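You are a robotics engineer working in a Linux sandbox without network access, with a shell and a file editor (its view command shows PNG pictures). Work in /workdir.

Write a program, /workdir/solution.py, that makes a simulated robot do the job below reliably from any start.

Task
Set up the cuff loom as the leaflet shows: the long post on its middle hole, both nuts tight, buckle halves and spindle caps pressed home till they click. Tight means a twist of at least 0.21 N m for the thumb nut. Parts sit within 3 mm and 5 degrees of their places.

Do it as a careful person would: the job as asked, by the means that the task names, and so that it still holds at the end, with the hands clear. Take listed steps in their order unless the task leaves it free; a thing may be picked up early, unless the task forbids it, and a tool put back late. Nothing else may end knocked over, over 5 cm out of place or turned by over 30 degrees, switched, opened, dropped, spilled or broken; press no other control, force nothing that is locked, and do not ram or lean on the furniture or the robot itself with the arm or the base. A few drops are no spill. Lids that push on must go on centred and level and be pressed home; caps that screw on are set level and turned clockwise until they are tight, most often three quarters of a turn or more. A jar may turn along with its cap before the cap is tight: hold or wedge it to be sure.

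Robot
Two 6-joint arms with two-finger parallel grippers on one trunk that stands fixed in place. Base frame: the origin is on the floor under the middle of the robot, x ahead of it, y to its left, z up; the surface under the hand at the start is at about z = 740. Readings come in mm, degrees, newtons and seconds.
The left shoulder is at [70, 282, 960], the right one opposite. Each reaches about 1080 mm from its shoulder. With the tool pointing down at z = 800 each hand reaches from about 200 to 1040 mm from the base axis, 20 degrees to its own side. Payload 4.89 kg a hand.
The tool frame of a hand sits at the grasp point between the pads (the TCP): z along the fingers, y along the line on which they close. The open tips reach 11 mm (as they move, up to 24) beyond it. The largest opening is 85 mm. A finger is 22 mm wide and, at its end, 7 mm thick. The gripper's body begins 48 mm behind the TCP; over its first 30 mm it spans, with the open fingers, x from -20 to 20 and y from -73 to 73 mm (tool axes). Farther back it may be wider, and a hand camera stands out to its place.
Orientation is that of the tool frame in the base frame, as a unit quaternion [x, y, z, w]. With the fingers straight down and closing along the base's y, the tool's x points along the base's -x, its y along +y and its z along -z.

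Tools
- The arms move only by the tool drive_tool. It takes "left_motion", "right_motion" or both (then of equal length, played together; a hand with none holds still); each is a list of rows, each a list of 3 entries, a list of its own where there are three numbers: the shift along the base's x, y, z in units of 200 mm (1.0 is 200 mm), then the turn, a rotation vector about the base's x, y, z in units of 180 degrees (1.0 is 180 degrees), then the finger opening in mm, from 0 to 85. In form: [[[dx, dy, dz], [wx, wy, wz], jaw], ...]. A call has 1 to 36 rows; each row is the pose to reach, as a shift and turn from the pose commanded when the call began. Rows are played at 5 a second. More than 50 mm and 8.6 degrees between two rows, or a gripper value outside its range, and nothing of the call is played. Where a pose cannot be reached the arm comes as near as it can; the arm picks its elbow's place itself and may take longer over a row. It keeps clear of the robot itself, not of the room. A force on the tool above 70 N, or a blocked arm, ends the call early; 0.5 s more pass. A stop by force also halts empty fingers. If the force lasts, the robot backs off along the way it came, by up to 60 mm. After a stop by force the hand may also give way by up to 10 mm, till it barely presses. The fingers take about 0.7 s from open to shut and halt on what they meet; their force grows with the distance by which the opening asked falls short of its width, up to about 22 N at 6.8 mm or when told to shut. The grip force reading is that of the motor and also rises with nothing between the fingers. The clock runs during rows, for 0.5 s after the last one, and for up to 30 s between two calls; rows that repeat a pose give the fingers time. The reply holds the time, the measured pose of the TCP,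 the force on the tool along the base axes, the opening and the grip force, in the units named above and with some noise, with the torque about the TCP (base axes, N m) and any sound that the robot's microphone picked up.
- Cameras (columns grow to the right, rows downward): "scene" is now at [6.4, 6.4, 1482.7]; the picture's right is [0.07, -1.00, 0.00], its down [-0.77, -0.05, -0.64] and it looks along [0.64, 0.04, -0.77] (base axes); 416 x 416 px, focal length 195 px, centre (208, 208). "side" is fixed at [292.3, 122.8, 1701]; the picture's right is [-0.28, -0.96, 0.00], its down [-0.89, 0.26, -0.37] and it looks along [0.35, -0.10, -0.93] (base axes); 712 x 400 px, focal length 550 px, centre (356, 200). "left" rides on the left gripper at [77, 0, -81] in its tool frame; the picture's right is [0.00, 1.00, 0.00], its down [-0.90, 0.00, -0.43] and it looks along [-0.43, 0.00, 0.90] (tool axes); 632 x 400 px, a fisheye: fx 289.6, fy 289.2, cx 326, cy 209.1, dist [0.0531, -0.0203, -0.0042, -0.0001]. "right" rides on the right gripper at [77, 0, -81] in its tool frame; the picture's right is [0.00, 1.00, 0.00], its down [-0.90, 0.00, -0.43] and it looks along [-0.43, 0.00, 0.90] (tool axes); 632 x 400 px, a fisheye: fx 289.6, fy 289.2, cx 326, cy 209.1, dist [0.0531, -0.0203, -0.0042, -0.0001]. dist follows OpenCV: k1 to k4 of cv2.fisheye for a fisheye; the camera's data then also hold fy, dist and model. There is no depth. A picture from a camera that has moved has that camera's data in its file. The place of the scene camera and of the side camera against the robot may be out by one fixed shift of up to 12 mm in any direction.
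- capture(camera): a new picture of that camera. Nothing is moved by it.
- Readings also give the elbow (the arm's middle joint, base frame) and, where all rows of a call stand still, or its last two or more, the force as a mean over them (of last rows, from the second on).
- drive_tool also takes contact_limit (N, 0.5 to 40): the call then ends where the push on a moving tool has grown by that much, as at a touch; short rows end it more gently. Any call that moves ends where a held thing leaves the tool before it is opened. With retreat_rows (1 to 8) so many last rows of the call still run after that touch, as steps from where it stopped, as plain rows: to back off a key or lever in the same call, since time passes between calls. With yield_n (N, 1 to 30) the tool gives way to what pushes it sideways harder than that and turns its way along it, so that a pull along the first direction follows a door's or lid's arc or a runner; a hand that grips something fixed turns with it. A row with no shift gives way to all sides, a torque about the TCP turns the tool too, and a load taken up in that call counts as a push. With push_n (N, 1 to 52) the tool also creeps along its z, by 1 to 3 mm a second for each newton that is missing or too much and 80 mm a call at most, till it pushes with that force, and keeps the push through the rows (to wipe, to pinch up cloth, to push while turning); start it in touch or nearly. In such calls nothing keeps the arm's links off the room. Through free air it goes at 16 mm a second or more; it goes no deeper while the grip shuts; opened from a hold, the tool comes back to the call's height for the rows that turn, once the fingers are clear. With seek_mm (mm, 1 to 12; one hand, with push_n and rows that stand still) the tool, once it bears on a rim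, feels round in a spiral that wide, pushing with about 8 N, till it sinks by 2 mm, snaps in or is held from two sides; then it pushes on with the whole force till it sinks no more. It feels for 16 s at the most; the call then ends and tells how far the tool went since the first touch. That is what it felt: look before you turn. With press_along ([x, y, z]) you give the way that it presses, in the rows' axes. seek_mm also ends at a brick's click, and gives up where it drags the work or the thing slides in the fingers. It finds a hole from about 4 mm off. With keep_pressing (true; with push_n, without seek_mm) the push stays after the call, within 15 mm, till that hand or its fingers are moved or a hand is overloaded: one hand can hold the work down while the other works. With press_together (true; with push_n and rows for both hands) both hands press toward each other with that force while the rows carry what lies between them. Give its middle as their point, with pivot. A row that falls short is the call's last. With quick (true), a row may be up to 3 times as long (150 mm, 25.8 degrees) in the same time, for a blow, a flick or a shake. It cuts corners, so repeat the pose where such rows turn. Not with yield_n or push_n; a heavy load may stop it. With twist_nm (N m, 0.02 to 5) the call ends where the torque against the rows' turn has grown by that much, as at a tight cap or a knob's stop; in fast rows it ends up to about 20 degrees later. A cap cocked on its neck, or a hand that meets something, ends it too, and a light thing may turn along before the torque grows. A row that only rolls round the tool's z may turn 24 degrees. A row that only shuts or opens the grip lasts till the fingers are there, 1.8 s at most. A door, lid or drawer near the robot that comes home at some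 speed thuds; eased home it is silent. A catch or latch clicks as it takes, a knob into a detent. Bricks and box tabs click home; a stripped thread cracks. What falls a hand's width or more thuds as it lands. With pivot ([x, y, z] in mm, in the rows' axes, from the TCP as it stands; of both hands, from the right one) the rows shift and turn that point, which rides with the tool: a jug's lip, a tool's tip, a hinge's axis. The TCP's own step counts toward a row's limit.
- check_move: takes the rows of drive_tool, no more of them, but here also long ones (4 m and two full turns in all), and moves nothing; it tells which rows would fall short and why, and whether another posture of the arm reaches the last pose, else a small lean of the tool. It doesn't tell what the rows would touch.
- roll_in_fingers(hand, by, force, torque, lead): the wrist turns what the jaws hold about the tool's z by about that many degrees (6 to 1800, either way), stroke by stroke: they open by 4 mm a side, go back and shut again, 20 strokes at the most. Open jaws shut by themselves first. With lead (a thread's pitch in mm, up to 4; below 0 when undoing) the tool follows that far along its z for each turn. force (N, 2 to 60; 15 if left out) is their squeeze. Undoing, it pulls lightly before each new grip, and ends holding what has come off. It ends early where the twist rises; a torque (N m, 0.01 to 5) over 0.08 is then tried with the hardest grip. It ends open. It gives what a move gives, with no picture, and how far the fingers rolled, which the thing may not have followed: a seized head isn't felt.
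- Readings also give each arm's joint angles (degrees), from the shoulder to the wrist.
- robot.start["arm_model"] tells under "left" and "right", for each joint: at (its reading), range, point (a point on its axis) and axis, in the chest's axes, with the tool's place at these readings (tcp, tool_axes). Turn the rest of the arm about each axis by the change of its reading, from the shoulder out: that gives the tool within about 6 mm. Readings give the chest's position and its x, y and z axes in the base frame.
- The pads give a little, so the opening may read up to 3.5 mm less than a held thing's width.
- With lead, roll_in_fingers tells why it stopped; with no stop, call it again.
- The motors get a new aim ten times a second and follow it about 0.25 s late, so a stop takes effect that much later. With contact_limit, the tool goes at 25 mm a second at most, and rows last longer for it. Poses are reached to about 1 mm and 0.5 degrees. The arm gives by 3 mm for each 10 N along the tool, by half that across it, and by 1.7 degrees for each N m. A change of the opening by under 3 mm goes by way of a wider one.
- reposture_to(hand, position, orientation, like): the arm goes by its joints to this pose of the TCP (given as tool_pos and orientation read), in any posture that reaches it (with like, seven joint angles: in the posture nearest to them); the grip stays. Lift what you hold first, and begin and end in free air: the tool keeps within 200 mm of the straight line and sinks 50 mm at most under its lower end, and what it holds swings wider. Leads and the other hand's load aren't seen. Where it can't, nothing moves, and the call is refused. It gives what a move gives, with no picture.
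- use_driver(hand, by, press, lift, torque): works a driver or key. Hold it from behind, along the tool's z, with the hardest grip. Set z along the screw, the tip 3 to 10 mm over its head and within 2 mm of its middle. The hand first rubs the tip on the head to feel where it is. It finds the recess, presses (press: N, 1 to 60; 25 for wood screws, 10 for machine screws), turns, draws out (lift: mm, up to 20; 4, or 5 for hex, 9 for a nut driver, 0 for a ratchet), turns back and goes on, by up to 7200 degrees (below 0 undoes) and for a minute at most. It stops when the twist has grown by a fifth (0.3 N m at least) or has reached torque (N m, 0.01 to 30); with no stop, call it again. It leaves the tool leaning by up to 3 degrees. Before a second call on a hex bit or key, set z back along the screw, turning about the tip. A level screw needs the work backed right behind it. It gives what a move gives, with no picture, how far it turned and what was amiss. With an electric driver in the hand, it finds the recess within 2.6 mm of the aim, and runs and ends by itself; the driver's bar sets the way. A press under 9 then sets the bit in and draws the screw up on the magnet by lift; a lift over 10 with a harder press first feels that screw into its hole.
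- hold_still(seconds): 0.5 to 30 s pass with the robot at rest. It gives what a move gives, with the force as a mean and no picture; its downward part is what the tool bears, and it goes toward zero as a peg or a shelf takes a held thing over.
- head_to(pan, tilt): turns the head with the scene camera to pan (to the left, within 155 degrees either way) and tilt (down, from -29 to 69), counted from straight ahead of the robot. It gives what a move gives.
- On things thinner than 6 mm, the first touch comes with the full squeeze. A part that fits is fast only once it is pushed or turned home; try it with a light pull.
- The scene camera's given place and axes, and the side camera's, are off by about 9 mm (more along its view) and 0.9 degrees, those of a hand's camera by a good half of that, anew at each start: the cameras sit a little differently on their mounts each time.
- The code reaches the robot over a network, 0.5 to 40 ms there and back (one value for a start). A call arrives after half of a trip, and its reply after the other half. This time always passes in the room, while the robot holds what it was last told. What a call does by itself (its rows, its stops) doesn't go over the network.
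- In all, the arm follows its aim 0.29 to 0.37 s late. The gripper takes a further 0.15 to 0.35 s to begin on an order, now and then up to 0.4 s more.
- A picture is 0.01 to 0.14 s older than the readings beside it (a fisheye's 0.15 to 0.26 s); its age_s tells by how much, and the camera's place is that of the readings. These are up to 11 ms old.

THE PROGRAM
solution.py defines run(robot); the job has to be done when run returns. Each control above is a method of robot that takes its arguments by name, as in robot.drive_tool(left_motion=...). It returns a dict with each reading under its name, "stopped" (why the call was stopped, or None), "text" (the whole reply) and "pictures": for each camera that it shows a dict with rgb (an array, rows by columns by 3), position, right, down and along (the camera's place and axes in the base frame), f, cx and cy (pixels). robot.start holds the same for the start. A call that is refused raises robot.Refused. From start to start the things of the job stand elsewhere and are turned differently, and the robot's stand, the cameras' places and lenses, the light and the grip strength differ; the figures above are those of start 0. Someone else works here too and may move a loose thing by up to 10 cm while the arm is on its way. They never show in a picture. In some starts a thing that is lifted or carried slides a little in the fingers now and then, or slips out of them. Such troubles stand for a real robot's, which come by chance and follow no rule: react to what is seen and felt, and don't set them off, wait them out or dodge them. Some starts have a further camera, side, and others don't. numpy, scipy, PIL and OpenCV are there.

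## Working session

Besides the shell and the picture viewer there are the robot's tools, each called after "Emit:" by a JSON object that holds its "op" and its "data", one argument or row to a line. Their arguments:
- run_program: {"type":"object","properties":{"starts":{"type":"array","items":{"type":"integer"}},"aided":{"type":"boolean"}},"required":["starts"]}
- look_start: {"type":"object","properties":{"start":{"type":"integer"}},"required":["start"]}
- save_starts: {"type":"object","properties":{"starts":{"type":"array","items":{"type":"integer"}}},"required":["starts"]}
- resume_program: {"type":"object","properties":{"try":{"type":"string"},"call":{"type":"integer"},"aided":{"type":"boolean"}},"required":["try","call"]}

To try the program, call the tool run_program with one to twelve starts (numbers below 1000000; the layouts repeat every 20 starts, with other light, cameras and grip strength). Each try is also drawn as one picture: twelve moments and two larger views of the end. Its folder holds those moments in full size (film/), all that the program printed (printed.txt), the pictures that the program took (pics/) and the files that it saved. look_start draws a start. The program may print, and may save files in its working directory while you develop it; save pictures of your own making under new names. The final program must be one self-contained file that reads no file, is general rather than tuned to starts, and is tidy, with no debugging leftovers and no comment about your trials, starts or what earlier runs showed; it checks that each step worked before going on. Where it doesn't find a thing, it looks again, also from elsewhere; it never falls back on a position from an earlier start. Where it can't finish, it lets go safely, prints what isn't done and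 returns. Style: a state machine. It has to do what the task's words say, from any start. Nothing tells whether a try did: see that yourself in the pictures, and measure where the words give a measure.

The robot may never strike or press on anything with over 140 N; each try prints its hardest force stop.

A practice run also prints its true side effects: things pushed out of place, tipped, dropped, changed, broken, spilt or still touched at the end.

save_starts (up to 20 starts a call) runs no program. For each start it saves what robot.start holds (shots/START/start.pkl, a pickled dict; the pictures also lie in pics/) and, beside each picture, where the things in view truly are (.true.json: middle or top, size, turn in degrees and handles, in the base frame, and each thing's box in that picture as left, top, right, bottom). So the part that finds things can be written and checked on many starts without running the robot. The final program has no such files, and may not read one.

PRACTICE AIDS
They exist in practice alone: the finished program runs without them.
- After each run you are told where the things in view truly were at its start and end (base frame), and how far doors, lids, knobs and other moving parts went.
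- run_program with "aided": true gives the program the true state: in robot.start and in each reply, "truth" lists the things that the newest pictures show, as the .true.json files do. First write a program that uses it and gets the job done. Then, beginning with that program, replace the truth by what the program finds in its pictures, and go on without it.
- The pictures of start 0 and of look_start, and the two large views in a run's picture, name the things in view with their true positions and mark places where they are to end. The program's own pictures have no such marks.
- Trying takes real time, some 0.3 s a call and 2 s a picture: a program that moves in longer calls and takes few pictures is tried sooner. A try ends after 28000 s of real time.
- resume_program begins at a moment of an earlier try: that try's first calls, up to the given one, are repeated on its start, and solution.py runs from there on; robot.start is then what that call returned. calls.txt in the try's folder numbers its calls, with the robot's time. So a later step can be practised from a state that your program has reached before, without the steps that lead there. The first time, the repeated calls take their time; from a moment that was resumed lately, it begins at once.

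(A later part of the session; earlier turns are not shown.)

```bash
cd /workdir; cat > dump.py <<'E'
import json,glob,pickle
for s in range(20):
    T={}
    for f in sorted(glob.glob(f'shots/{s}/pics/*.true.json')):
        for t in json.load(open(f))['things']:
            T[(t['name'],tuple(t['centre']))]=t
    st=pickle.load(open(f'shots/{s}/start.pkl','rb'))
    print('==',s,st['left_tool_pos'],st['right_tool_pos'],st['head pan, tilt'],st['chest position'],[k for k in st if k in('side',)], list(st.get('pictures',{}).keys()))
    for k in sorted(T):
        t=T[k]; print('   ',t['name'],t['centre'],t['size'],t['yaw'],t['tilt'],t['foot_top_z'])
E
python3 dump.py | head -250
```

```text
== 0 [589.8, 324.7, 1033.1] [535.7, -261.7, 1027.0] [4.0, 50.2] [0.2, 0.1, 959.9] [] ['scene', 'right', 'left', 'side']
    bobbin spindle [748.0, 24.0, 781.0] [18.0, 18.0, 75.0] 90.0 0 [744.0, 819.0]
    bobbin spindle [748.0, 76.0, 781.0] [18.0, 18.0, 75.0] 90.0 0 [744.0, 819.0]
    cuff loom bed [604.0, 50.0, 761.0] [440.0, 148.0, 42.0] -90.0 0 [740.0, 782.0]
    green bobbin [718.0, -253.0, 762.0] [52.0, 52.0, 44.0] 0.0 0 [740.0, 784.0]
    guide plate [678.0, -350.0, 745.0] [54.0, 54.0, 10.0] -98.0 0 [740.0, 750.0]
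    long post [702.0, 242.0, 770.0] [61.0, 40.0, 131.0] -71.0 90 [740.0, 801.0]
    orange bobbin [492.0, 344.0, 762.0] [52.0, 52.0, 44.0] 26.0 0 [740.0, 784.0]
    pin block [573.0, -360.0, 752.0] [56.0, 56.0, 25.0] -78.0 0 [740.0, 765.0]
    red buckle socket [597.0, 357.0, 746.0] [13.0, 34.0, 46.0] -169.0 90 [740.0, 753.0]
    red buckle tongue [621.0, -269.0, 746.0] [13.0, 34.0, 50.0] 20.0 90 [740.0, 753.0]
    short post [668.0, -110.0, 770.0] [61.0, 40.0, 79.0] 88.0 90 [740.0, 801.0]
    spindle cap [491.0, 232.0, 749.0] [20.0, 20.0, 18.0] -36.0 0 [740.0, 758.0]
    spindle cap [493.0, -186.0, 749.0] [20.0, 20.0, 18.0] -54.0 0 [740.0, 758.0]
    thumb nut [698.0, 382.0, 747.0] [30.0, 30.0, 15.0] 90.0 0 [740.0, 755.0]
    thumb nut [748.0, -139.0, 747.0] [30.0, 30.0, 15.0] 80.0 0 [740.0, 755.0]
    white sample bracelet [594.0, 523.0, 749.0] [79.0, 72.0, 22.0] -58.0 0 [738.0, 760.0]
== 1 [686.6, 419.0, 1010.9] [540.6, -148.4, 1023.2] [10.3, 53.0] [-0.1, -0.3, 960.0] [] ['scene', 'right', 'left', 'side']
    bobbin spindle [698.0, 74.0, 781.0] [18.0, 18.0, 75.0] 90.0 0 [744.0, 819.0]
    bobbin spindle [698.0, 126.0, 781.0] [18.0, 18.0, 75.0] 90.0 0 [744.0, 819.0]
    cuff loom bed [494.0, 89.0, 761.0] [440.0, 148.0, 42.0] -78.0 0 [740.0, 782.0]
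    green bobbin [643.0, -192.0, 762.0] [52.0, 52.0, 44.0] 73.0 0 [740.0, 784.0]
    guide plate [628.0, -300.0, 745.0] [54.0, 54.0, 10.0] -98.0 0 [740.0, 750.0]
    long post [683.0, 274.0, 770.0] [61.0, 40.0, 131.0] -124.0 90 [740.0, 801.0]
    orange bobbin [693.0, 406.0, 762.0] [52.0, 52.0, 44.0] -96.0 0 [740.0, 784.0]
    pin block [523.0, -310.0, 752.0] [56.0, 56.0, 25.0] -78.0 0 [740.0, 765.0]
    red buckle socket [421.0, 384.0, 746.0] [13.0, 34.0, 46.0] -139.0 90 [740.0, 753.0]
    red buckle tongue [499.0, -193.0, 746.0] [13.0, 34.0, 50.0] -9.0 90 [740.0, 753.0]
    short post [660.0, -36.0, 770.0] [61.0, 40.0, 79.0] 93.0 90 [740.0, 801.0]
    spindle cap [652.0, 65.0, 749.0] [20.0, 20.0, 18.0] -168.0 0 [740.0, 758.0]
    spindle cap [751.0, -112.0, 749.0] [20.0, 20.0, 18.0] 54.0 0 [740.0, 758.0]
    thumb nut [436.0, -224.0, 747.0] [30.0, 30.0, 15.0] 117.0 0 [740.0, 755.0]
    thumb nut [620.0, 448.0, 747.0] [30.0, 30.0, 15.0] -42.0 0 [740.0, 755.0]
    white sample bracelet [544.0, 573.0, 749.0] [79.0, 72.0, 22.0] -58.0 0 [738.0, 760.0]
== 2 [573.5, 167.2, 1063.9] [474.4, -384.6, 1034.1] [5.1, 37.7] [0.0, 0.1, 960.1] [] ['scene', 'right', 'left', 'side']
    bobbin spindle [798.0, -126.0, 781.0] [18.0, 18.0, 75.0] 90.0 0 [744.0, 819.0]
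    bobbin spindle [798.0, -74.0, 781.0] [18.0, 18.0, 75.0] 90.0 0 [744.0, 819.0]
    cuff loom bed [572.0, -103.0, 761.0] [440.0, 148.0, 42.0] -97.0 0 [740.0, 782.0]
    green bobbin [834.0, -281.0, 762.0] [52.0, 52.0, 44.0] 131.0 0 [740.0, 784.0]
    long post [738.0, 121.0, 770.0] [61.0, 40.0, 131.0] -88.0 90 [740.0, 801.0]
    orange bobbin [498.0, 247.0, 762.0] [52.0, 52.0, 44.0] 5.0 0 [740.0, 784.0]
    pin block [623.0, -510.0, 752.0] [56.0, 56.0, 25.0] -78.0 0 [740.0, 765.0]
    purple sample bracelet [521.0, 377.0, 749.0] [93.0, 84.0, 22.0] 132.0 0 [738.0, 760.0]
    red buckle socket [598.0, 175.0, 746.0] [13.0, 34.0, 46.0] 175.0 90 [740.0, 753.0]
    red buckle tongue [733.0, -337.0, 746.0] [13.0, 34.0, 50.0] -20.0 90 [740.0, 753.0]
    short post [748.0, -219.0, 770.0] [61.0, 40.0, 79.0] 77.0 90 [740.0, 801.0]
    spindle cap [640.0, 279.0, 749.0] [20.0, 20.0, 18.0] 22.0 0 [740.0, 758.0]
    spindle cap [943.0, -327.0, 749.0] [20.0, 20.0, 18.0] 126.0 0 [740.0, 758.0]
    thumb nut [816.0, 33.0, 747.0] [30.0, 30.0, 15.0] 82.0 0 [740.0, 755.0]
    thumb nut [838.0, -23.0, 747.0] [30.0, 30.0, 15.0] -125.0 0 [740.0, 755.0]
    white sample bracelet [644.0, 373.0, 749.0] [79.0, 72.0, 22.0] -58.0 0 [738.0, 760.0]
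== 3 [578.5, 247.9, 1063.8] [616.6, -253.4, 1053.1] [7.3, 52.1] [-0.1, -0.1, 960.1] [] ['scene', 'right', 'left', 'side']
    ball post [643.0, -435.0, 756.0] [22.0, 22.0, 32.0] -90.0 0 [740.0, 772.0]
    bobbin spindle [698.0, 24.0, 781.0] [18.0, 18.0, 75.0] 90.0 0 [744.0, 819.0]
    bobbin spindle [698.0, 76.0, 781.0] [18.0, 18.0, 75.0] 90.0 0 [744.0, 819.0]
    cuff loom bed [554.0, 50.0, 761.0] [440.0, 148.0, 42.0] -90.0 0 [740.0, 782.0]
    green bobbin [685.0, -171.0, 762.0] [52.0, 52.0, 44.0] -164.0 0 [740.0, 784.0]
    guide plate [628.0, -350.0, 745.0] [54.0, 54.0, 10.0] -98.0 0 [740.0, 750.0]
    long post [633.0, 214.0, 770.0] [61.0, 40.0, 131.0] -101.0 90 [740.0, 801.0]
    orange bobbin [742.0, 166.0, 762.0] [52.0, 52.0, 44.0] 24.0 0 [740.0, 784.0]
    pin block [523.0, -360.0, 752.0] [56.0, 56.0, 25.0] -78.0 0 [740.0, 765.0]
    red buckle socket [654.0, 328.0, 746.0] [13.0, 34.0, 46.0] -154.0 90 [740.0, 753.0]
    red buckle tongue [540.0, -234.0, 746.0] [13.0, 34.0, 50.0] -4.0 90 [740.0, 753.0]
    short post [652.0, -70.0, 770.0] [61.0, 40.0, 79.0] 110.0 90 [740.0, 801.0]
    spindle cap [441.0, -132.0, 749.0] [20.0, 20.0, 18.0] -111.0 0 [740.0, 758.0]
    spindle cap [705.0, 232.0, 749.0] [20.0, 20.0, 18.0] 70.0 0 [740.0, 758.0]
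    thumb nut [392.0, 139.0, 747.0] [30.0, 30.0, 15.0] -166.0 0 [740.0, 755.0]
    thumb nut [603.0, -222.0, 747.0] [30.0, 30.0, 15.0] 12.0 0 [740.0, 755.0]
== 4 [660.1, 300.3, 1051.2] [526.7, -191.1, 1057.9] [10.7, 54.1] [0.1, -0.1, 960.0] [] ['scene', 'right', 'left', 'side']
    ball post [643.0, -385.0, 756.0] [22.0, 22.0, 32.0] -90.0 0 [740.0, 772.0]
    bobbin spindle [698.0, 74.0, 781.0] [18.0, 18.0, 75.0] 90.0 0 [744.0, 819.0]
    bobbin spindle [698.0, 126.0, 781.0] [18.0, 18.0, 75.0] 90.0 0 [744.0, 819.0]
    cuff loom bed [551.0, 104.0, 761.0] [440.0, 148.0, 42.0] -90.0 0 [740.0, 782.0]
    green bobbin [756.0, -51.0, 762.0] [52.0, 52.0, 44.0] 76.0 0 [740.0, 784.0]
    guide plate [628.0, -300.0, 745.0] [54.0, 54.0, 10.0] -98.0 0 [740.0, 750.0]
    long post [647.0, 301.0, 770.0] [61.0, 40.0, 131.0] -88.0 90 [740.0, 801.0]
    orange bobbin [410.0, 136.0, 762.0] [52.0, 52.0, 44.0] -41.0 0 [740.0, 784.0]
    pin block [523.0, -310.0, 752.0] [56.0, 56.0, 25.0] -78.0 0 [740.0, 765.0]
    red buckle socket [423.0, 350.0, 746.0] [13.0, 34.0, 46.0] 156.0 90 [740.0, 753.0]
    red buckle tongue [636.0, -198.0, 746.0] [13.0, 34.0, 50.0] -8.0 90 [740.0, 753.0]
    short post [651.0, -50.0, 770.0] [61.0, 40.0, 79.0] 99.0 90 [740.0, 801.0]
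    spindle cap [687.0, -143.0, 749.0] [20.0, 20.0, 18.0] -128.0 0 [740.0, 758.0]
    spindle cap [699.0, 200.0, 749.0] [20.0, 20.0, 18.0] -164.0 0 [740.0, 758.0]
    thumb nut [367.0, -83.0, 747.0] [30.0, 30.0, 15.0] 28.0 0 [740.0, 755.0]
    thumb nut [756.0, 298.0, 747.0] [30.0, 30.0, 15.0] -139.0 0 [740.0, 755.0]
== 5 [550.4, 247.6, 1034.1] [577.9, -235.4, 981.2] [2.0, 46.2] [0.0, -0.1, 959.9] [] ['scene', 'right', 'left', 'side']
    ball post [743.0, -385.0, 756.0] [22.0, 22.0, 32.0] -90.0 0 [740.0, 772.0]
    bobbin spindle [798.0, 74.0, 781.0] [18.0, 18.0, 75.0] 90.0 0 [744.0, 819.0]
    bobbin spindle [798.0, 126.0, 781.0] [18.0, 18.0, 75.0] 90.0 0 [744.0, 819.0]
    cuff loom bed [654.0, 100.0, 761.0] [440.0, 148.0, 42.0] -90.0 0 [740.0, 782.0]
    green bobbin [499.0, 51.0, 762.0] [52.0, 52.0, 44.0] -54.0 0 [740.0, 784.0]
    guide plate [728.0, -300.0, 745.0] [54.0, 54.0, 10.0] -98.0 0 [740.0, 750.0]
    long post [721.0, 333.0, 770.0] [61.0, 40.0, 131.0] -87.0 90 [740.0, 801.0]
    orange bobbin [829.0, 369.0, 762.0] [52.0, 52.0, 44.0] 59.0 0 [740.0, 784.0]
    pin block [623.0, -310.0, 752.0] [56.0, 56.0, 25.0] -78.0 0 [740.0, 765.0]
    red buckle socket [586.0, 365.0, 746.0] [13.0, 34.0, 46.0] 171.0 90 [740.0, 753.0]
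    red buckle tongue [499.0, -85.0, 746.0] [13.0, 34.0, 50.0] 15.0 90 [740.0, 753.0]
    short post [767.0, -63.0, 770.0] [61.0, 40.0, 79.0] 78.0 90 [740.0, 801.0]
    spindle cap [488.0, 316.0, 749.0] [20.0, 20.0, 18.0] -177.0 0 [740.0, 758.0]
    spindle cap [820.0, -177.0, 749.0] [20.0, 20.0, 18.0] -170.0 0 [740.0, 758.0]
    thumb nut [804.0, 218.0, 747.0] [30.0, 30.0, 15.0] -90.0 0 [740.0, 755.0]
    thumb nut [850.0, -116.0, 747.0] [30.0, 30.0, 15.0] 60.0 0 [740.0, 755.0]
== 6 [527.1, 189.8, 1088.9] [512.9, -226.0, 1059.2] [2.2, 44.1] [-0.2, -0.1, 959.9] [] ['scene', 'right', 'left', 'side']
    ball post [693.0, -485.0, 756.0] [22.0, 22.0, 32.0] -90.0 0 [740.0, 772.0]
    bobbin spindle [748.0, -26.0, 781.0] [18.0, 18.0, 75.0] 90.0 0 [744.0, 819.0]
    bobbin spindle [748.0, 26.0, 781.0] [18.0, 18.0, 75.0] 90.0 0 [744.0, 819.0]
    cuff loom bed [604.0, 0.0, 761.0] [440.0, 148.0, 42.0] -90.0 0 [740.0, 782.0]
    green bobbin [799.0, -177.0, 762.0] [52.0, 52.0, 44.0] -102.0 0 [740.0, 784.0]
    guide plate [678.0, -400.0, 745.0] [54.0, 54.0, 10.0] -98.0 0 [740.0, 750.0]
    long post [668.0, 212.0, 770.0] [61.0, 40.0, 131.0] -87.0 90 [740.0, 801.0]
    orange bobbin [646.0, 345.0, 762.0] [52.0, 52.0, 44.0] -83.0 0 [740.0, 784.0]
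    pin block [573.0, -410.0, 752.0] [56.0, 56.0, 25.0] -78.0 0 [740.0, 765.0]
    red buckle socket [496.0, 307.0, 746.0] [13.0, 34.0, 46.0] 170.0 90 [740.0, 753.0]
    red buckle tongue [549.0, -290.0, 746.0] [13.0, 34.0, 50.0] 16.0 90 [740.0, 753.0]
    short post [680.0, -153.0, 770.0] [61.0, 40.0, 79.0] 87.0 90 [740.0, 801.0]
    spindle cap [720.0, 68.0, 749.0] [20.0, 20.0, 18.0] -44.0 0 [740.0, 758.0]
    spindle cap [752.0, 133.0, 749.0] [20.0, 20.0, 18.0] 132.0 0 [740.0, 758.0]
    thumb nut [679.0, -320.0, 747.0] [30.0, 30.0, 15.0] -9.0 0 [740.0, 755.0]
    thumb nut [742.0, 195.0, 747.0] [30.0, 30.0, 15.0] 124.0 0 [740.0, 755.0]
== 7 [506.7, 239.7, 1068.7] [562.6, -263.1, 1056.8] [5.0, 44.4] [-0.0, -0.2, 960.1] [] ['scene', 'right', 'left', 'side']
    bobbin spindle [798.0, -26.0, 781.0] [18.0, 18.0, 75.0] 90.0 0 [744.0, 819.0]
    bobbin spindle [798.0, 26.0, 781.0] [18.0, 18.0, 75.0] 90.0 0 [744.0, 819.0]
    cuff loom bed [584.0, -13.0, 761.0] [440.0, 148.0, 42.0] -85.0 0 [740.0, 782.0]
    green bobbin [752.0, -320.0, 762.0] [52.0, 52.0, 44.0] -112.0 0 [740.0, 784.0]
    guide plate [728.0, -400.0, 745.0] [54.0, 54.0, 10.0] -98.0 0 [740.0, 750.0]
    long post [739.0, 164.0, 770.0] [61.0, 40.0, 131.0] -112.0 90 [740.0, 801.0]
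    orange bobbin [829.0, 162.0, 762.0] [52.0, 52.0, 44.0] -93.0 0 [740.0, 784.0]
    pin block [623.0, -410.0, 752.0] [56.0, 56.0, 25.0] -78.0 0 [740.0, 765.0]
    purple sample bracelet [522.0, 477.0, 749.0] [93.0, 84.0, 22.0] 132.0 0 [738.0, 760.0]
    red buckle socket [721.0, 295.0, 746.0] [13.0, 34.0, 46.0] -172.0 90 [740.0, 753.0]
    red buckle tongue [540.0, -284.0, 746.0] [13.0, 34.0, 50.0] 3.0 90 [740.0, 753.0]
    short post [750.0, -105.0, 770.0] [61.0, 40.0, 79.0] 109.0 90 [740.0, 801.0]
    spindle cap [839.0, -149.0, 749.0] [20.0, 20.0, 18.0] -89.0 0 [740.0, 758.0]
    spindle cap [858.0, 39.0, 749.0] [20.0, 20.0, 18.0] 130.0 0 [740.0, 758.0]
    thumb nut [528.0, 268.0, 747.0] [30.0, 30.0, 15.0] -1.0 0 [740.0, 755.0]
    thumb nut [751.0, -218.0, 747.0] [30.0, 30.0, 15.0] -39.0 0 [740.0, 755.0]
== 8 [661.1, 205.7, 1044.6] [657.1, -438.6, 1026.2] [-3.9, 49.4] [-0.0, -0.0, 960.1] [] ['scene', 'right', 'left', 'side']
    ball post [643.0, -535.0, 756.0] [22.0, 22.0, 32.0] -90.0 0 [740.0, 772.0]
    bobbin spindle [698.0, -76.0, 781.0] [18.0, 18.0, 75.0] 90.0 0 [744.0, 819.0]
    bobbin spindle [698.0, -24.0, 781.0] [18.0, 18.0, 75.0] 90.0 0 [744.0, 819.0]
    cuff loom bed [554.0, -50.0, 761.0] [440.0, 148.0, 42.0] -90.0 0 [740.0, 782.0]
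    green bobbin [749.0, -266.0, 762.0] [52.0, 52.0, 44.0] -164.0 0 [740.0, 784.0]
    guide plate [628.0, -450.0, 745.0] [54.0, 54.0, 10.0] -98.0 0 [740.0, 750.0]
    long post [669.0, 121.0, 770.0] [61.0, 40.0, 131.0] -92.0 90 [740.0, 801.0]
    orange bobbin [428.0, 194.0, 762.0] [52.0, 52.0, 44.0] 113.0 0 [740.0, 784.0]
    pin block [523.0, -460.0, 752.0] [56.0, 56.0, 25.0] -78.0 0 [740.0, 765.0]
    red buckle socket [525.0, 269.0, 746.0] [13.0, 34.0, 46.0] -155.0 90 [740.0, 753.0]
    red buckle tongue [523.0, -324.0, 746.0] [13.0, 34.0, 50.0] -17.0 90 [740.0, 753.0]
    short post [621.0, -247.0, 770.0] [61.0, 40.0, 79.0] 85.0 90 [740.0, 801.0]
    spindle cap [311.0, -179.0, 749.0] [20.0, 20.0, 18.0] 14.0 0 [740.0, 758.0]
    spindle cap [753.0, 71.0, 749.0] [20.0, 20.0, 18.0] -55.0 0 [740.0, 758.0]
    thumb nut [423.0, -163.0, 747.0] [30.0, 30.0, 15.0] 37.0 0 [740.0, 755.0]
    thumb nut [592.0, 259.0, 747.0] [30.0, 30.0, 15.0] -3.0 0 [740.0, 755.0]
== 9 [656.5, 219.7, 1051.2] [605.6, -194.8, 1057.6] [3.4, 51.1] [-0.1, -0.1, 960.0] [] ['scene', 'right', 'left', 'side']
    bobbin spindle [798.0, 24.0, 781.0] [18.0, 18.0, 75.0] 90.0 0 [744.0, 819.0]
    bobbin spindle [798.0, 76.0, 781.0] [18.0, 18.0, 75.0] 90.0 0 [744.0, 819.0]
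    cuff loom bed [654.0, 50.0, 761.0] [440.0, 148.0, 42.0] -90.0 0 [740.0, 782.0]
    cuff loom leaflet [977.0, 142.0, 873.0] [420.0, 193.0, 265.0] -94.0 0 [740.0, 1005.0]
    green bobbin [444.0, -162.0, 762.0] [52.0, 52.0, 44.0] -47.0 0 [740.0, 784.0]
    guide plate [728.0, -350.0, 745.0] [54.0, 54.0, 10.0] -98.0 0 [740.0, 750.0]
    long post [760.0, 191.0, 770.0] [61.0, 40.0, 131.0] -89.0 90 [740.0, 801.0]
    orange bobbin [794.0, -122.0, 762.0] [52.0, 52.0, 44.0] -84.0 0 [740.0, 784.0]
    pin block [623.0, -360.0, 752.0] [56.0, 56.0, 25.0] -78.0 0 [740.0, 765.0]
    red buckle socket [696.0, 310.0, 746.0] [13.0, 34.0, 46.0] -175.0 90 [740.0, 753.0]
    red buckle tongue [621.0, -271.0, 746.0] [13.0, 34.0, 50.0] -14.0 90 [740.0, 753.0]
    short post [721.0, -114.0, 770.0] [61.0, 40.0, 79.0] 89.0 90 [740.0, 801.0]
    spindle cap [546.0, -295.0, 749.0] [20.0, 20.0, 18.0] -152.0 0 [740.0, 758.0]
    spindle cap [819.0, 183.0, 749.0] [20.0, 20.0, 18.0] -178.0 0 [740.0, 758.0]
    thumb nut [540.0, -66.0, 747.0] [30.0, 30.0, 15.0] -73.0 0 [740.0, 755.0]
    thumb nut [738.0, 367.0, 747.0] [30.0, 30.0, 15.0] -119.0 0 [740.0, 755.0]
== 10 [676.5, 402.5, 987.0] [554.1, -85.4, 1040.0] [12.3, 53.8] [-0.0, -0.1, 960.0] [] ['scene', 'right', 'left', 'side']
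    bobbin spindle [698.0, 74.0, 781.0] [18.0, 18.0, 75.0] 90.0 0 [744.0, 819.0]
    bobbin spindle [698.0, 126.0, 781.0] [18.0, 18.0, 75.0] 90.0 0 [744.0, 819.0]
    cuff loom bed [469.0, 95.0, 761.0] [440.0, 148.0, 42.0] -85.0 0 [740.0, 782.0]
    cuff loom leaflet [911.0, 211.0, 873.0] [420.0, 193.0, 265.0] -86.0 0 [740.0, 1005.0]
    green bobbin [748.0, -106.0, 762.0] [52.0, 52.0, 44.0] -16.0 0 [740.0, 784.0]
    long post [670.0, 308.0, 770.0] [61.0, 40.0, 131.0] -86.0 90 [740.0, 801.0]
    orange bobbin [672.0, -20.0, 762.0] [52.0, 52.0, 44.0] -76.0 0 [740.0, 784.0]
    pin block [523.0, -310.0, 752.0] [56.0, 56.0, 25.0] -78.0 0 [740.0, 765.0]
    red buckle socket [408.0, 370.0, 746.0] [13.0, 34.0, 46.0] -173.0 90 [740.0, 753.0]
    red buckle tongue [569.0, -201.0, 746.0] [13.0, 34.0, 50.0] 8.0 90 [740.0, 753.0]
    short post [617.0, -119.0, 770.0] [61.0, 40.0, 79.0] 79.0 90 [740.0, 801.0]
    spindle cap [501.0, 441.0, 749.0] [20.0, 20.0, 18.0] -33.0 0 [740.0, 758.0]
    spindle cap [680.0, -136.0, 749.0] [20.0, 20.0, 18.0] 89.0 0 [740.0, 758.0]
    thumb nut [635.0, -228.0, 747.0] [30.0, 30.0, 15.0] 25.0 0 [740.0, 755.0]
    thumb nut [679.0, 479.0, 747.0] [30.0, 30.0, 15.0] 178.0 0 [740.0, 755.0]
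    white sample bracelet [544.0, 573.0, 749.0] [79.0, 72.0, 22.0] -58.0 0 [738.0, 760.0]
== 11 [614.2, 99.3, 1061.6] [703.6, -387.7, 1000.8] [-10.1, 50.6] [-0.3, 0.0, 959.9] [] ['scene', 'right', 'left', 'side']
    ball post [743.0, -585.0, 756.0] [22.0, 22.0, 32.0] -90.0 0 [740.0, 772.0]
    bobbin spindle [798.0, -126.0, 781.0] [18.0, 18.0, 75.0] 90.0 0 [744.0, 819.0]
    bobbin spindle [798.0, -74.0, 781.0] [18.0, 18.0, 75.0] 90.0 0 [744.0, 819.0]
    cuff loom bed [654.0, -100.0, 761.0] [440.0, 148.0, 42.0] -90.0 0 [740.0, 782.0]
    green bobbin [866.0, -355.0, 762.0] [52.0, 52.0, 44.0] 13.0 0 [740.0, 784.0]
    guide plate [728.0, -500.0, 745.0] [54.0, 54.0, 10.0] -98.0 0 [740.0, 750.0]
    long post [725.0, 58.0, 770.0] [61.0, 40.0, 131.0] -87.0 90 [740.0, 801.0]
    orange bobbin [749.0, 208.0, 762.0] [52.0, 52.0, 44.0] 7.0 0 [740.0, 784.0]
    pin block [623.0, -510.0, 752.0] [56.0, 56.0, 25.0] -78.0 0 [740.0, 765.0]
    red buckle socket [656.0, 160.0, 746.0] [13.0, 34.0, 46.0] -173.0 90 [740.0, 753.0]
    red buckle tongue [679.0, -424.0, 746.0] [13.0, 34.0, 50.0] -6.0 90 [740.0, 753.0]
    short post [754.0, -302.0, 770.0] [61.0, 40.0, 79.0] 70.0 90 [740.0, 801.0]
    spindle cap [536.0, -339.0, 749.0] [20.0, 20.0, 18.0] -122.0 0 [740.0, 758.0]
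    spindle cap [821.0, 186.0, 749.0] [20.0, 20.0, 18.0] 56.0 0 [740.0, 758.0]
    thumb nut [396.0, -198.0, 747.0] [30.0, 30.0, 15.0] 85.0 0 [740.0, 755.0]
    thumb nut [811.0, 123.0, 747.0] [30.0, 30.0, 15.0] 1.0 0 [740.0, 755.0]
== 12 [665.1, 352.8, 998.6] [642.4, -293.8, 986.7] [8.2, 47.1] [0.0, 0.0, 960.1] [] ['scene', 'right', 'left', 'side']
    ball post [743.0, -435.0, 756.0] [22.0, 22.0, 32.0] -90.0 0 [740.0, 772.0]
    bobbin spindle [798.0, 24.0, 781.0] [18.0, 18.0, 75.0] 90.0 0 [744.0, 819.0]
    bobbin spindle [798.0, 76.0, 781.0] [18.0, 18.0, 75.0] 90.0 0 [744.0, 819.0]
    cuff loom bed [579.0, 61.0, 761.0] [440.0, 148.0, 42.0] -85.0 0 [740.0, 782.0]
    green bobbin [705.0, -227.0, 762.0] [52.0, 52.0, 44.0] -176.0 0 [740.0, 784.0]
    guide plate [728.0, -350.0, 745.0] [54.0, 54.0, 10.0] -98.0 0 [740.0, 750.0]
    long post [735.0, 174.0, 770.0] [61.0, 40.0, 131.0] -81.0 90 [740.0, 801.0]
    orange bobbin [817.0, 218.0, 762.0] [52.0, 52.0, 44.0] 115.0 0 [740.0, 784.0]
    pin block [623.0, -360.0, 752.0] [56.0, 56.0, 25.0] -78.0 0 [740.0, 765.0]
    red buckle socket [571.0, 371.0, 746.0] [13.0, 34.0, 46.0] -166.0 90 [740.0, 753.0]
    red buckle tongue [625.0, -263.0, 746.0] [13.0, 34.0, 50.0] -20.0 90 [740.0, 753.0]
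    short post [721.0, -130.0, 770.0] [61.0, 40.0, 79.0] 81.0 90 [740.0, 801.0]
    spindle cap [651.0, 316.0, 749.0] [20.0, 20.0, 18.0] -160.0 0 [740.0, 758.0]
    spindle cap [811.0, -86.0, 749.0] [20.0, 20.0, 18.0] -170.0 0 [740.0, 758.0]
    thumb nut [553.0, -228.0, 747.0] [30.0, 30.0, 15.0] -129.0 0 [740.0, 755.0]
    thumb nut [740.0, 301.0, 747.0] [30.0, 30.0, 15.0] -165.0 0 [740.0, 755.0]
== 13 [536.1, 163.5, 1067.1] [531.5, -302.1, 1085.0] [-7.8, 62.0] [-0.2, -0.2, 960.0] [] ['scene', 'right', 'left', 'side']
    bobbin spindle [698.0, -76.0, 781.0] [18.0, 18.0, 75.0] 90.0 0 [744.0, 819.0]
    bobbin spindle [698.0, -24.0, 781.0] [18.0, 18.0, 75.0] 90.0 0 [744.0, 819.0]
    cuff loom bed [554.0, -50.0, 761.0] [440.0, 148.0, 42.0] -90.0 0 [740.0, 782.0]
    green bobbin [722.0, -138.0, 762.0] [52.0, 52.0, 44.0] -36.0 0 [740.0, 784.0]
    guide plate [628.0, -450.0, 745.0] [54.0, 54.0, 10.0] -98.0 0 [740.0, 750.0]
    long post [644.0, 176.0, 770.0] [61.0, 40.0, 131.0] -89.0 90 [740.0, 801.0]
    orange bobbin [717.0, 55.0, 762.0] [52.0, 52.0, 44.0] -35.0 0 [740.0, 784.0]
    pin block [523.0, -460.0, 752.0] [56.0, 56.0, 25.0] -78.0 0 [740.0, 765.0]
    red buckle socket [480.0, 231.0, 746.0] [13.0, 34.0, 46.0] -168.0 90 [740.0, 753.0]
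    red buckle tongue [496.0, -334.0, 746.0] [13.0, 34.0, 50.0] -5.0 90 [740.0, 753.0]
    short post [619.0, -208.0, 770.0] [61.0, 40.0, 79.0] 93.0 90 [740.0, 801.0]
    spindle cap [670.0, -217.0, 749.0] [20.0, 20.0, 18.0] 0.0 0 [740.0, 758.0]
    spindle cap [777.0, 157.0, 749.0] [20.0, 20.0, 18.0] 74.0 0 [740.0, 758.0]
    thumb nut [337.0, -6.0, 747.0] [30.0, 30.0, 15.0] -122.0 0 [740.0, 755.0]
    thumb nut [739.0, -300.0, 747.0] [30.0, 30.0, 15.0] -152.0 0 [740.0, 755.0]
    white sample bracelet [544.0, 423.0, 749.0] [79.0, 72.0, 22.0] -58.0 0 [738.0, 760.0]
== 14 [570.9, 255.1, 1060.8] [567.6, -185.5, 1025.7] [12.7, 54.3] [-0.1, -0.1, 959.8] [] ['scene', 'right', 'left', 'side']
    ball post [693.0, -385.0, 756.0] [22.0, 22.0, 32.0] -90.0 0 [740.0, 772.0]
    bobbin spindle [748.0, 74.0, 781.0] [18.0, 18.0, 75.0] 90.0 0 [744.0, 819.0]
    bobbin spindle [748.0, 126.0, 781.0] [18.0, 18.0, 75.0] 90.0 0 [744.0, 819.0]
    cuff loom bed [553.0, 100.0, 761.0] [440.0, 148.0, 42.0] -88.0 0 [740.0, 782.0]
    green bobbin [801.0, -106.0, 762.0] [52.0, 52.0, 44.0] 176.0 0 [740.0, 784.0]
    guide plate [678.0, -300.0, 745.0] [54.0, 54.0, 10.0] -98.0 0 [740.0, 750.0]
    long post [684.0, 312.0, 770.0] [61.0, 40.0, 131.0] -101.0 90 [740.0, 801.0]
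    orange bobbin [767.0, 440.0, 762.0] [52.0, 52.0, 44.0] 168.0 0 [740.0, 784.0]
    pin block [573.0, -310.0, 752.0] [56.0, 56.0, 25.0] -78.0 0 [740.0, 765.0]
    red buckle socket [512.0, 415.0, 746.0] [13.0, 34.0, 46.0] 156.0 90 [740.0, 753.0]
    red buckle tongue [495.0, -207.0, 746.0] [13.0, 34.0, 50.0] 3.0 90 [740.0, 753.0]Exception ignored on flushing sys.stdout:
BrokenPipeError: [Errno 32] Broken pipe
```

```bash
cd /workdir; mkdir -p tmp; python3 -c "
from PIL import Image
im=Image.open('shots/0/pics/000_side.png'); print(im.size)
im.crop((150,0,560,360)).resize((1640,1440),Image.LANCZOS).save('tmp/a.png')
W=Image.new('RGB',(416*5,416*4))
for s in range(20):
  W.paste(Image.open(f'shots/{s}/pics/000_scene.png'),(416*(s%5),416*(s//5)))
W.save('tmp/b.png')
"
```

```text
(712, 400)
```

View /workdir/tmp/a.png

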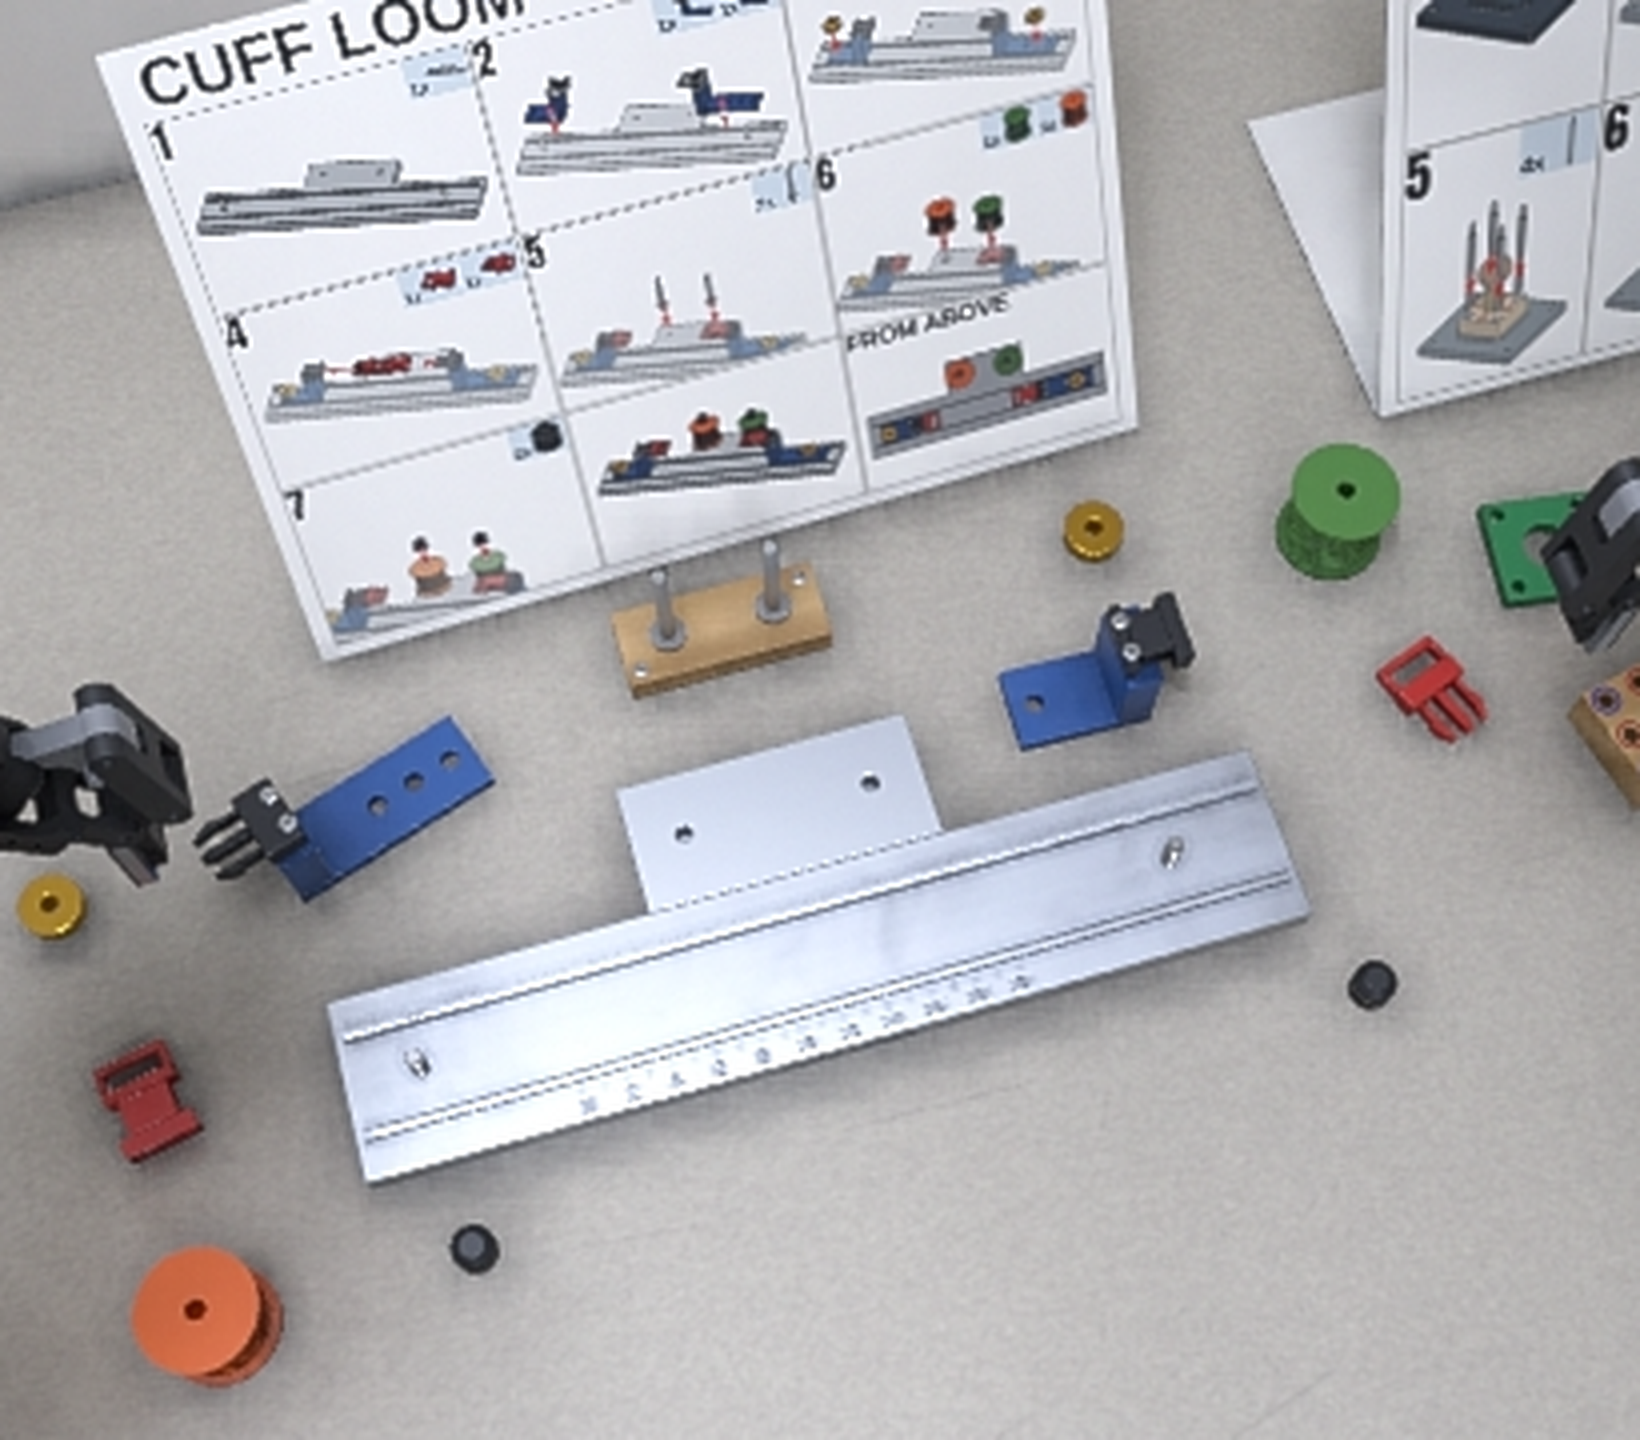

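View /workdir/tmp/b.png

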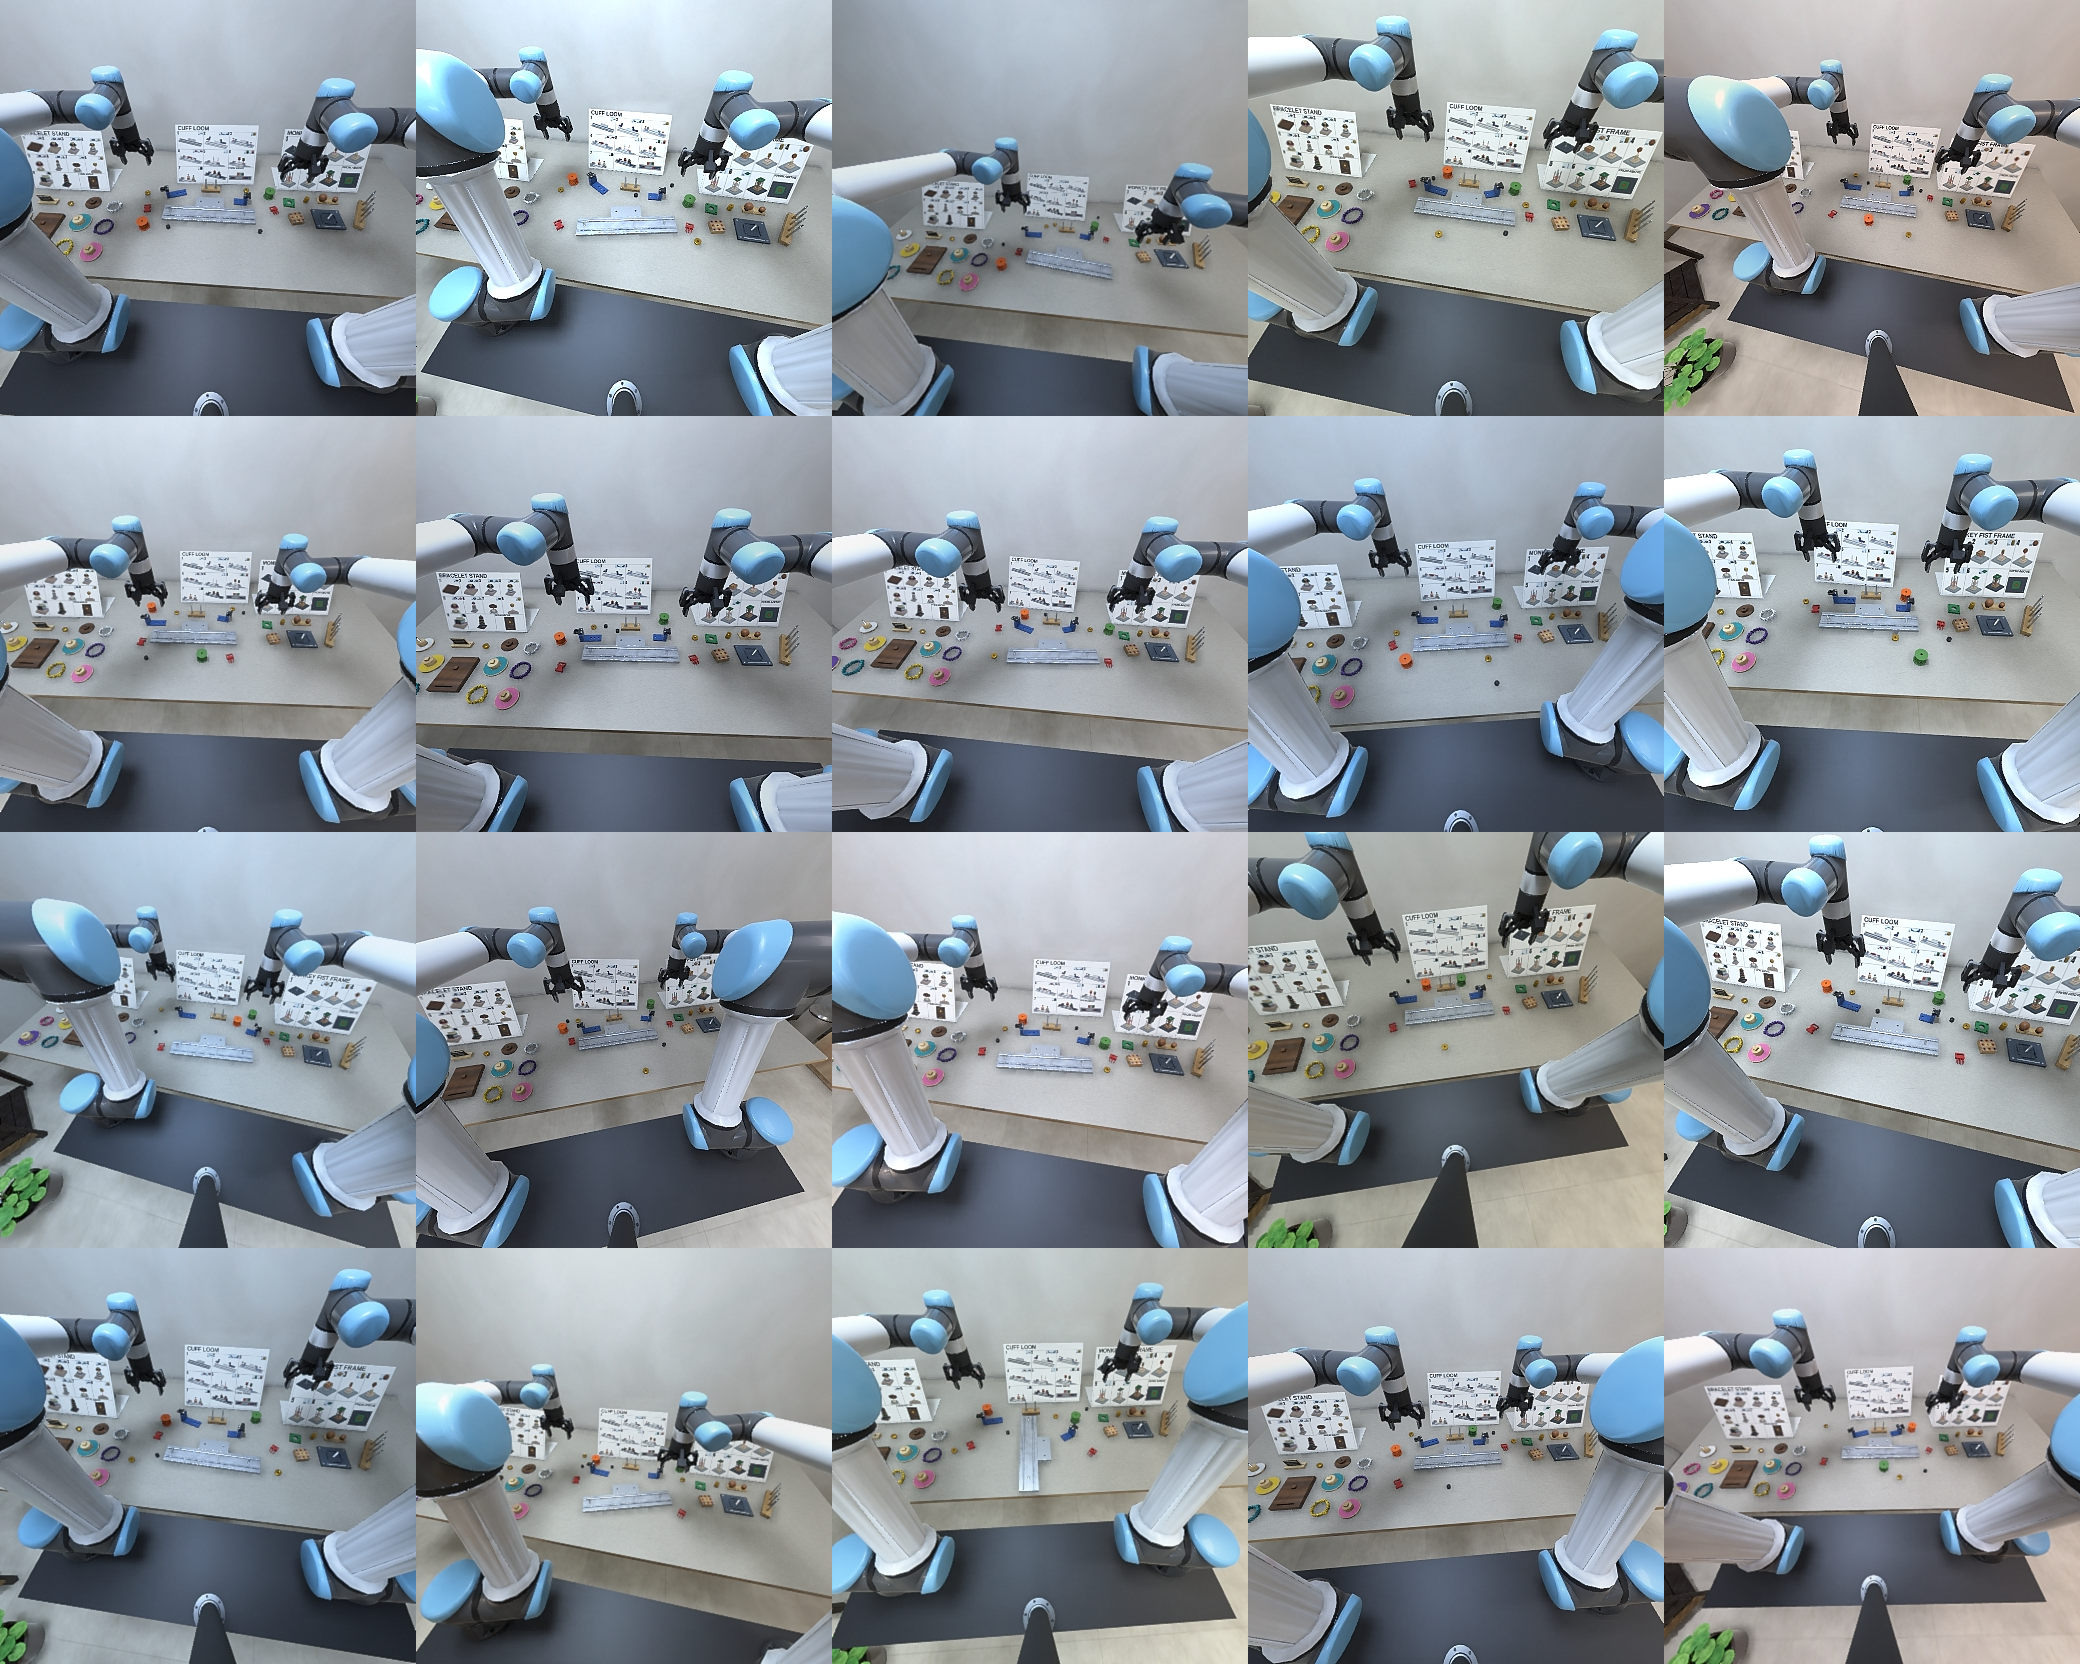

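```bash
cd /workdir; python3 dump.py | awk '/== 14/{p=1} p' | grep -v -E "guide|pin block|ball post|bracelet" | sed -E 's/\[[0-9]+\.0, [0-9]+\.0, [0-9]+\.0\] (-?[0-9]+\.0) ([0-9]+) \[.*/\1/' | sed 's/\.0//g'
```

```text
== 14 [570.9, 255.1, 1060.8] [567.6, -185.5, 1025.7] [12.7, 54.3] [-0.1, -0.1, 959.8] [] ['scene', 'right', 'left', 'side']
    bobbin spindle [748, 74, 781] 90
    bobbin spindle [748, 126, 781] 90
    cuff loom bed [553, 100, 761] -88
    green bobbin [801, -106, 762] 176
    long post [684, 312, 770] -101
    orange bobbin [767, 440, 762] 168
    red buckle socket [512, 415, 746] 156
    red buckle tongue [495, -207, 746] 3
    short post [678, -71, 770] 81
    spindle cap [672, 160, 749] 145
    spindle cap [691, -173, 749] 127
    thumb nut [665, -234, 747] 165
    thumb nut [766, 308, 747] -40
== 15 [580.3, 320.5, 996.9] [607.6, -246, 1051.8] [7.7, 56.8] [0.2, 0.1, 959.8] [] ['scene', 'right', 'left', 'side']
    bobbin spindle [698, 24, 781] 90
    bobbin spindle [698, 76, 781] 90
    cuff loom bed [482, 50, 761] -92
    green bobbin [731, -152, 762] 123
    long post [680, 199, 770] -110
    orange bobbin [654, 316, 762] -8
    red buckle socket [561, 336, 746] 170
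    red buckle tongue [545, -236, 746] -35
    short post [617, -50, 770] 89
    spindle cap [442, 308, 749] 55
    spindle cap [684, -87, 749] -144
    thumb nut [403, 417, 747] 28
    thumb nut [416, -246, 747] -126
== 16 [644, 424.1, 1034] [552, -97.8, 1014.2] [10, 40.8] [-0, -0.1, 960.1] [] ['scene', 'right', 'left', 'side']
    bobbin spindle [798, 74, 781] 90
    bobbin spindle [798, 126, 781] 90
    cuff loom bed [578, 90, 761] -74
    green bobbin [838, -193, 762] 123
    long post [720, 285, 770] -95
    orange bobbin [801, 319, 762] 74
    red buckle socket [637, 386, 746] -172
    red buckle tongue [527, -184, 746] -26
    short post [754, -48, 770] 92
    spindle cap [745, 389, 749] -121
    spindle cap [775, 212, 749] -13
    thumb nut [749, -204, 747] 16
    thumb nut [836, 407, 747] 70
== 17 [678.3, 247.2, 1006.8] [681, -362.3, 1015.6] [-3, 55.9] [-0, -0.1, 959.8] [] ['scene', 'right', 'left', 'side']
    bobbin spindle [798, -26, 781] 90
    bobbin spindle [798, 26, 781] 90
    cuff loom bed [532, -13, 761] 179
    green bobbin [721, -239, 762] -50
    long post [735, 222, 770] -82
    orange bobbin [808, 242, 762] -85
    red buckle socket [574, 305, 746] -155
    red buckle tongue [500, -286, 746] -45
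    short post [612, -190, 770] 117
    spindle cap [647, 125, 749] 103
    spindle cap [801, -320, 749] 8
    thumb nut [542, 378, 747] 170
    thumb nut [750, -136, 747] -155
== 18 [542.7, 140.6, 1053.1] [656, -291.7, 986.3] [-4.3, 49] [0, -0.2, 960] [] ['scene', 'right', 'left', 'side']
    bobbin spindle [798, -76, 781] 90
    bobbin spindle [798, -24, 781] 90
    cuff loom bed [654, -50, 761] -90
    green bobbin [823, -154, 762] -22
    long post [764, 110, 770] -72
    orange bobbin [705, 270, 762] 89
    red buckle socket [506, 238, 746] -156
    red buckle tongue [693, -315, 746] 5
    short post [748, -188, 770] 89
    spindle cap [468, 4, 749] 11
    spindle cap [816, -278, 749] 5
    thumb nut [734, -374, 747] 87
    thumb nut [844, 205, 747] -9
== 19 [520.3, 208.9, 1067.1] [550.5, -307.7, 1014.7] [-1.4, 55.7] [0.1, -0, 960] [] ['scene', 'right', 'left', 'side']
    bobbin spindle [698, -76, 781] 90
    bobbin spindle [698, -24, 781] 90
    cuff loom bed [554, -50, 761] -90
    green bobbin [419, -63, 762] 22
    long post [669, 82, 770] -74
    orange bobbin [703, -259, 762] -129
    red buckle socket [469, 270, 746] 171
    red buckle tongue [528, -331, 746] -37
    short post [675, -162, 770] 103
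    spindle cap [395, -285, 749] 68
    spindle cap [735, -174, 749] 25
    thumb nut [359, -143, 747] -175
    thumb nut [743, 300, 747] 53
```

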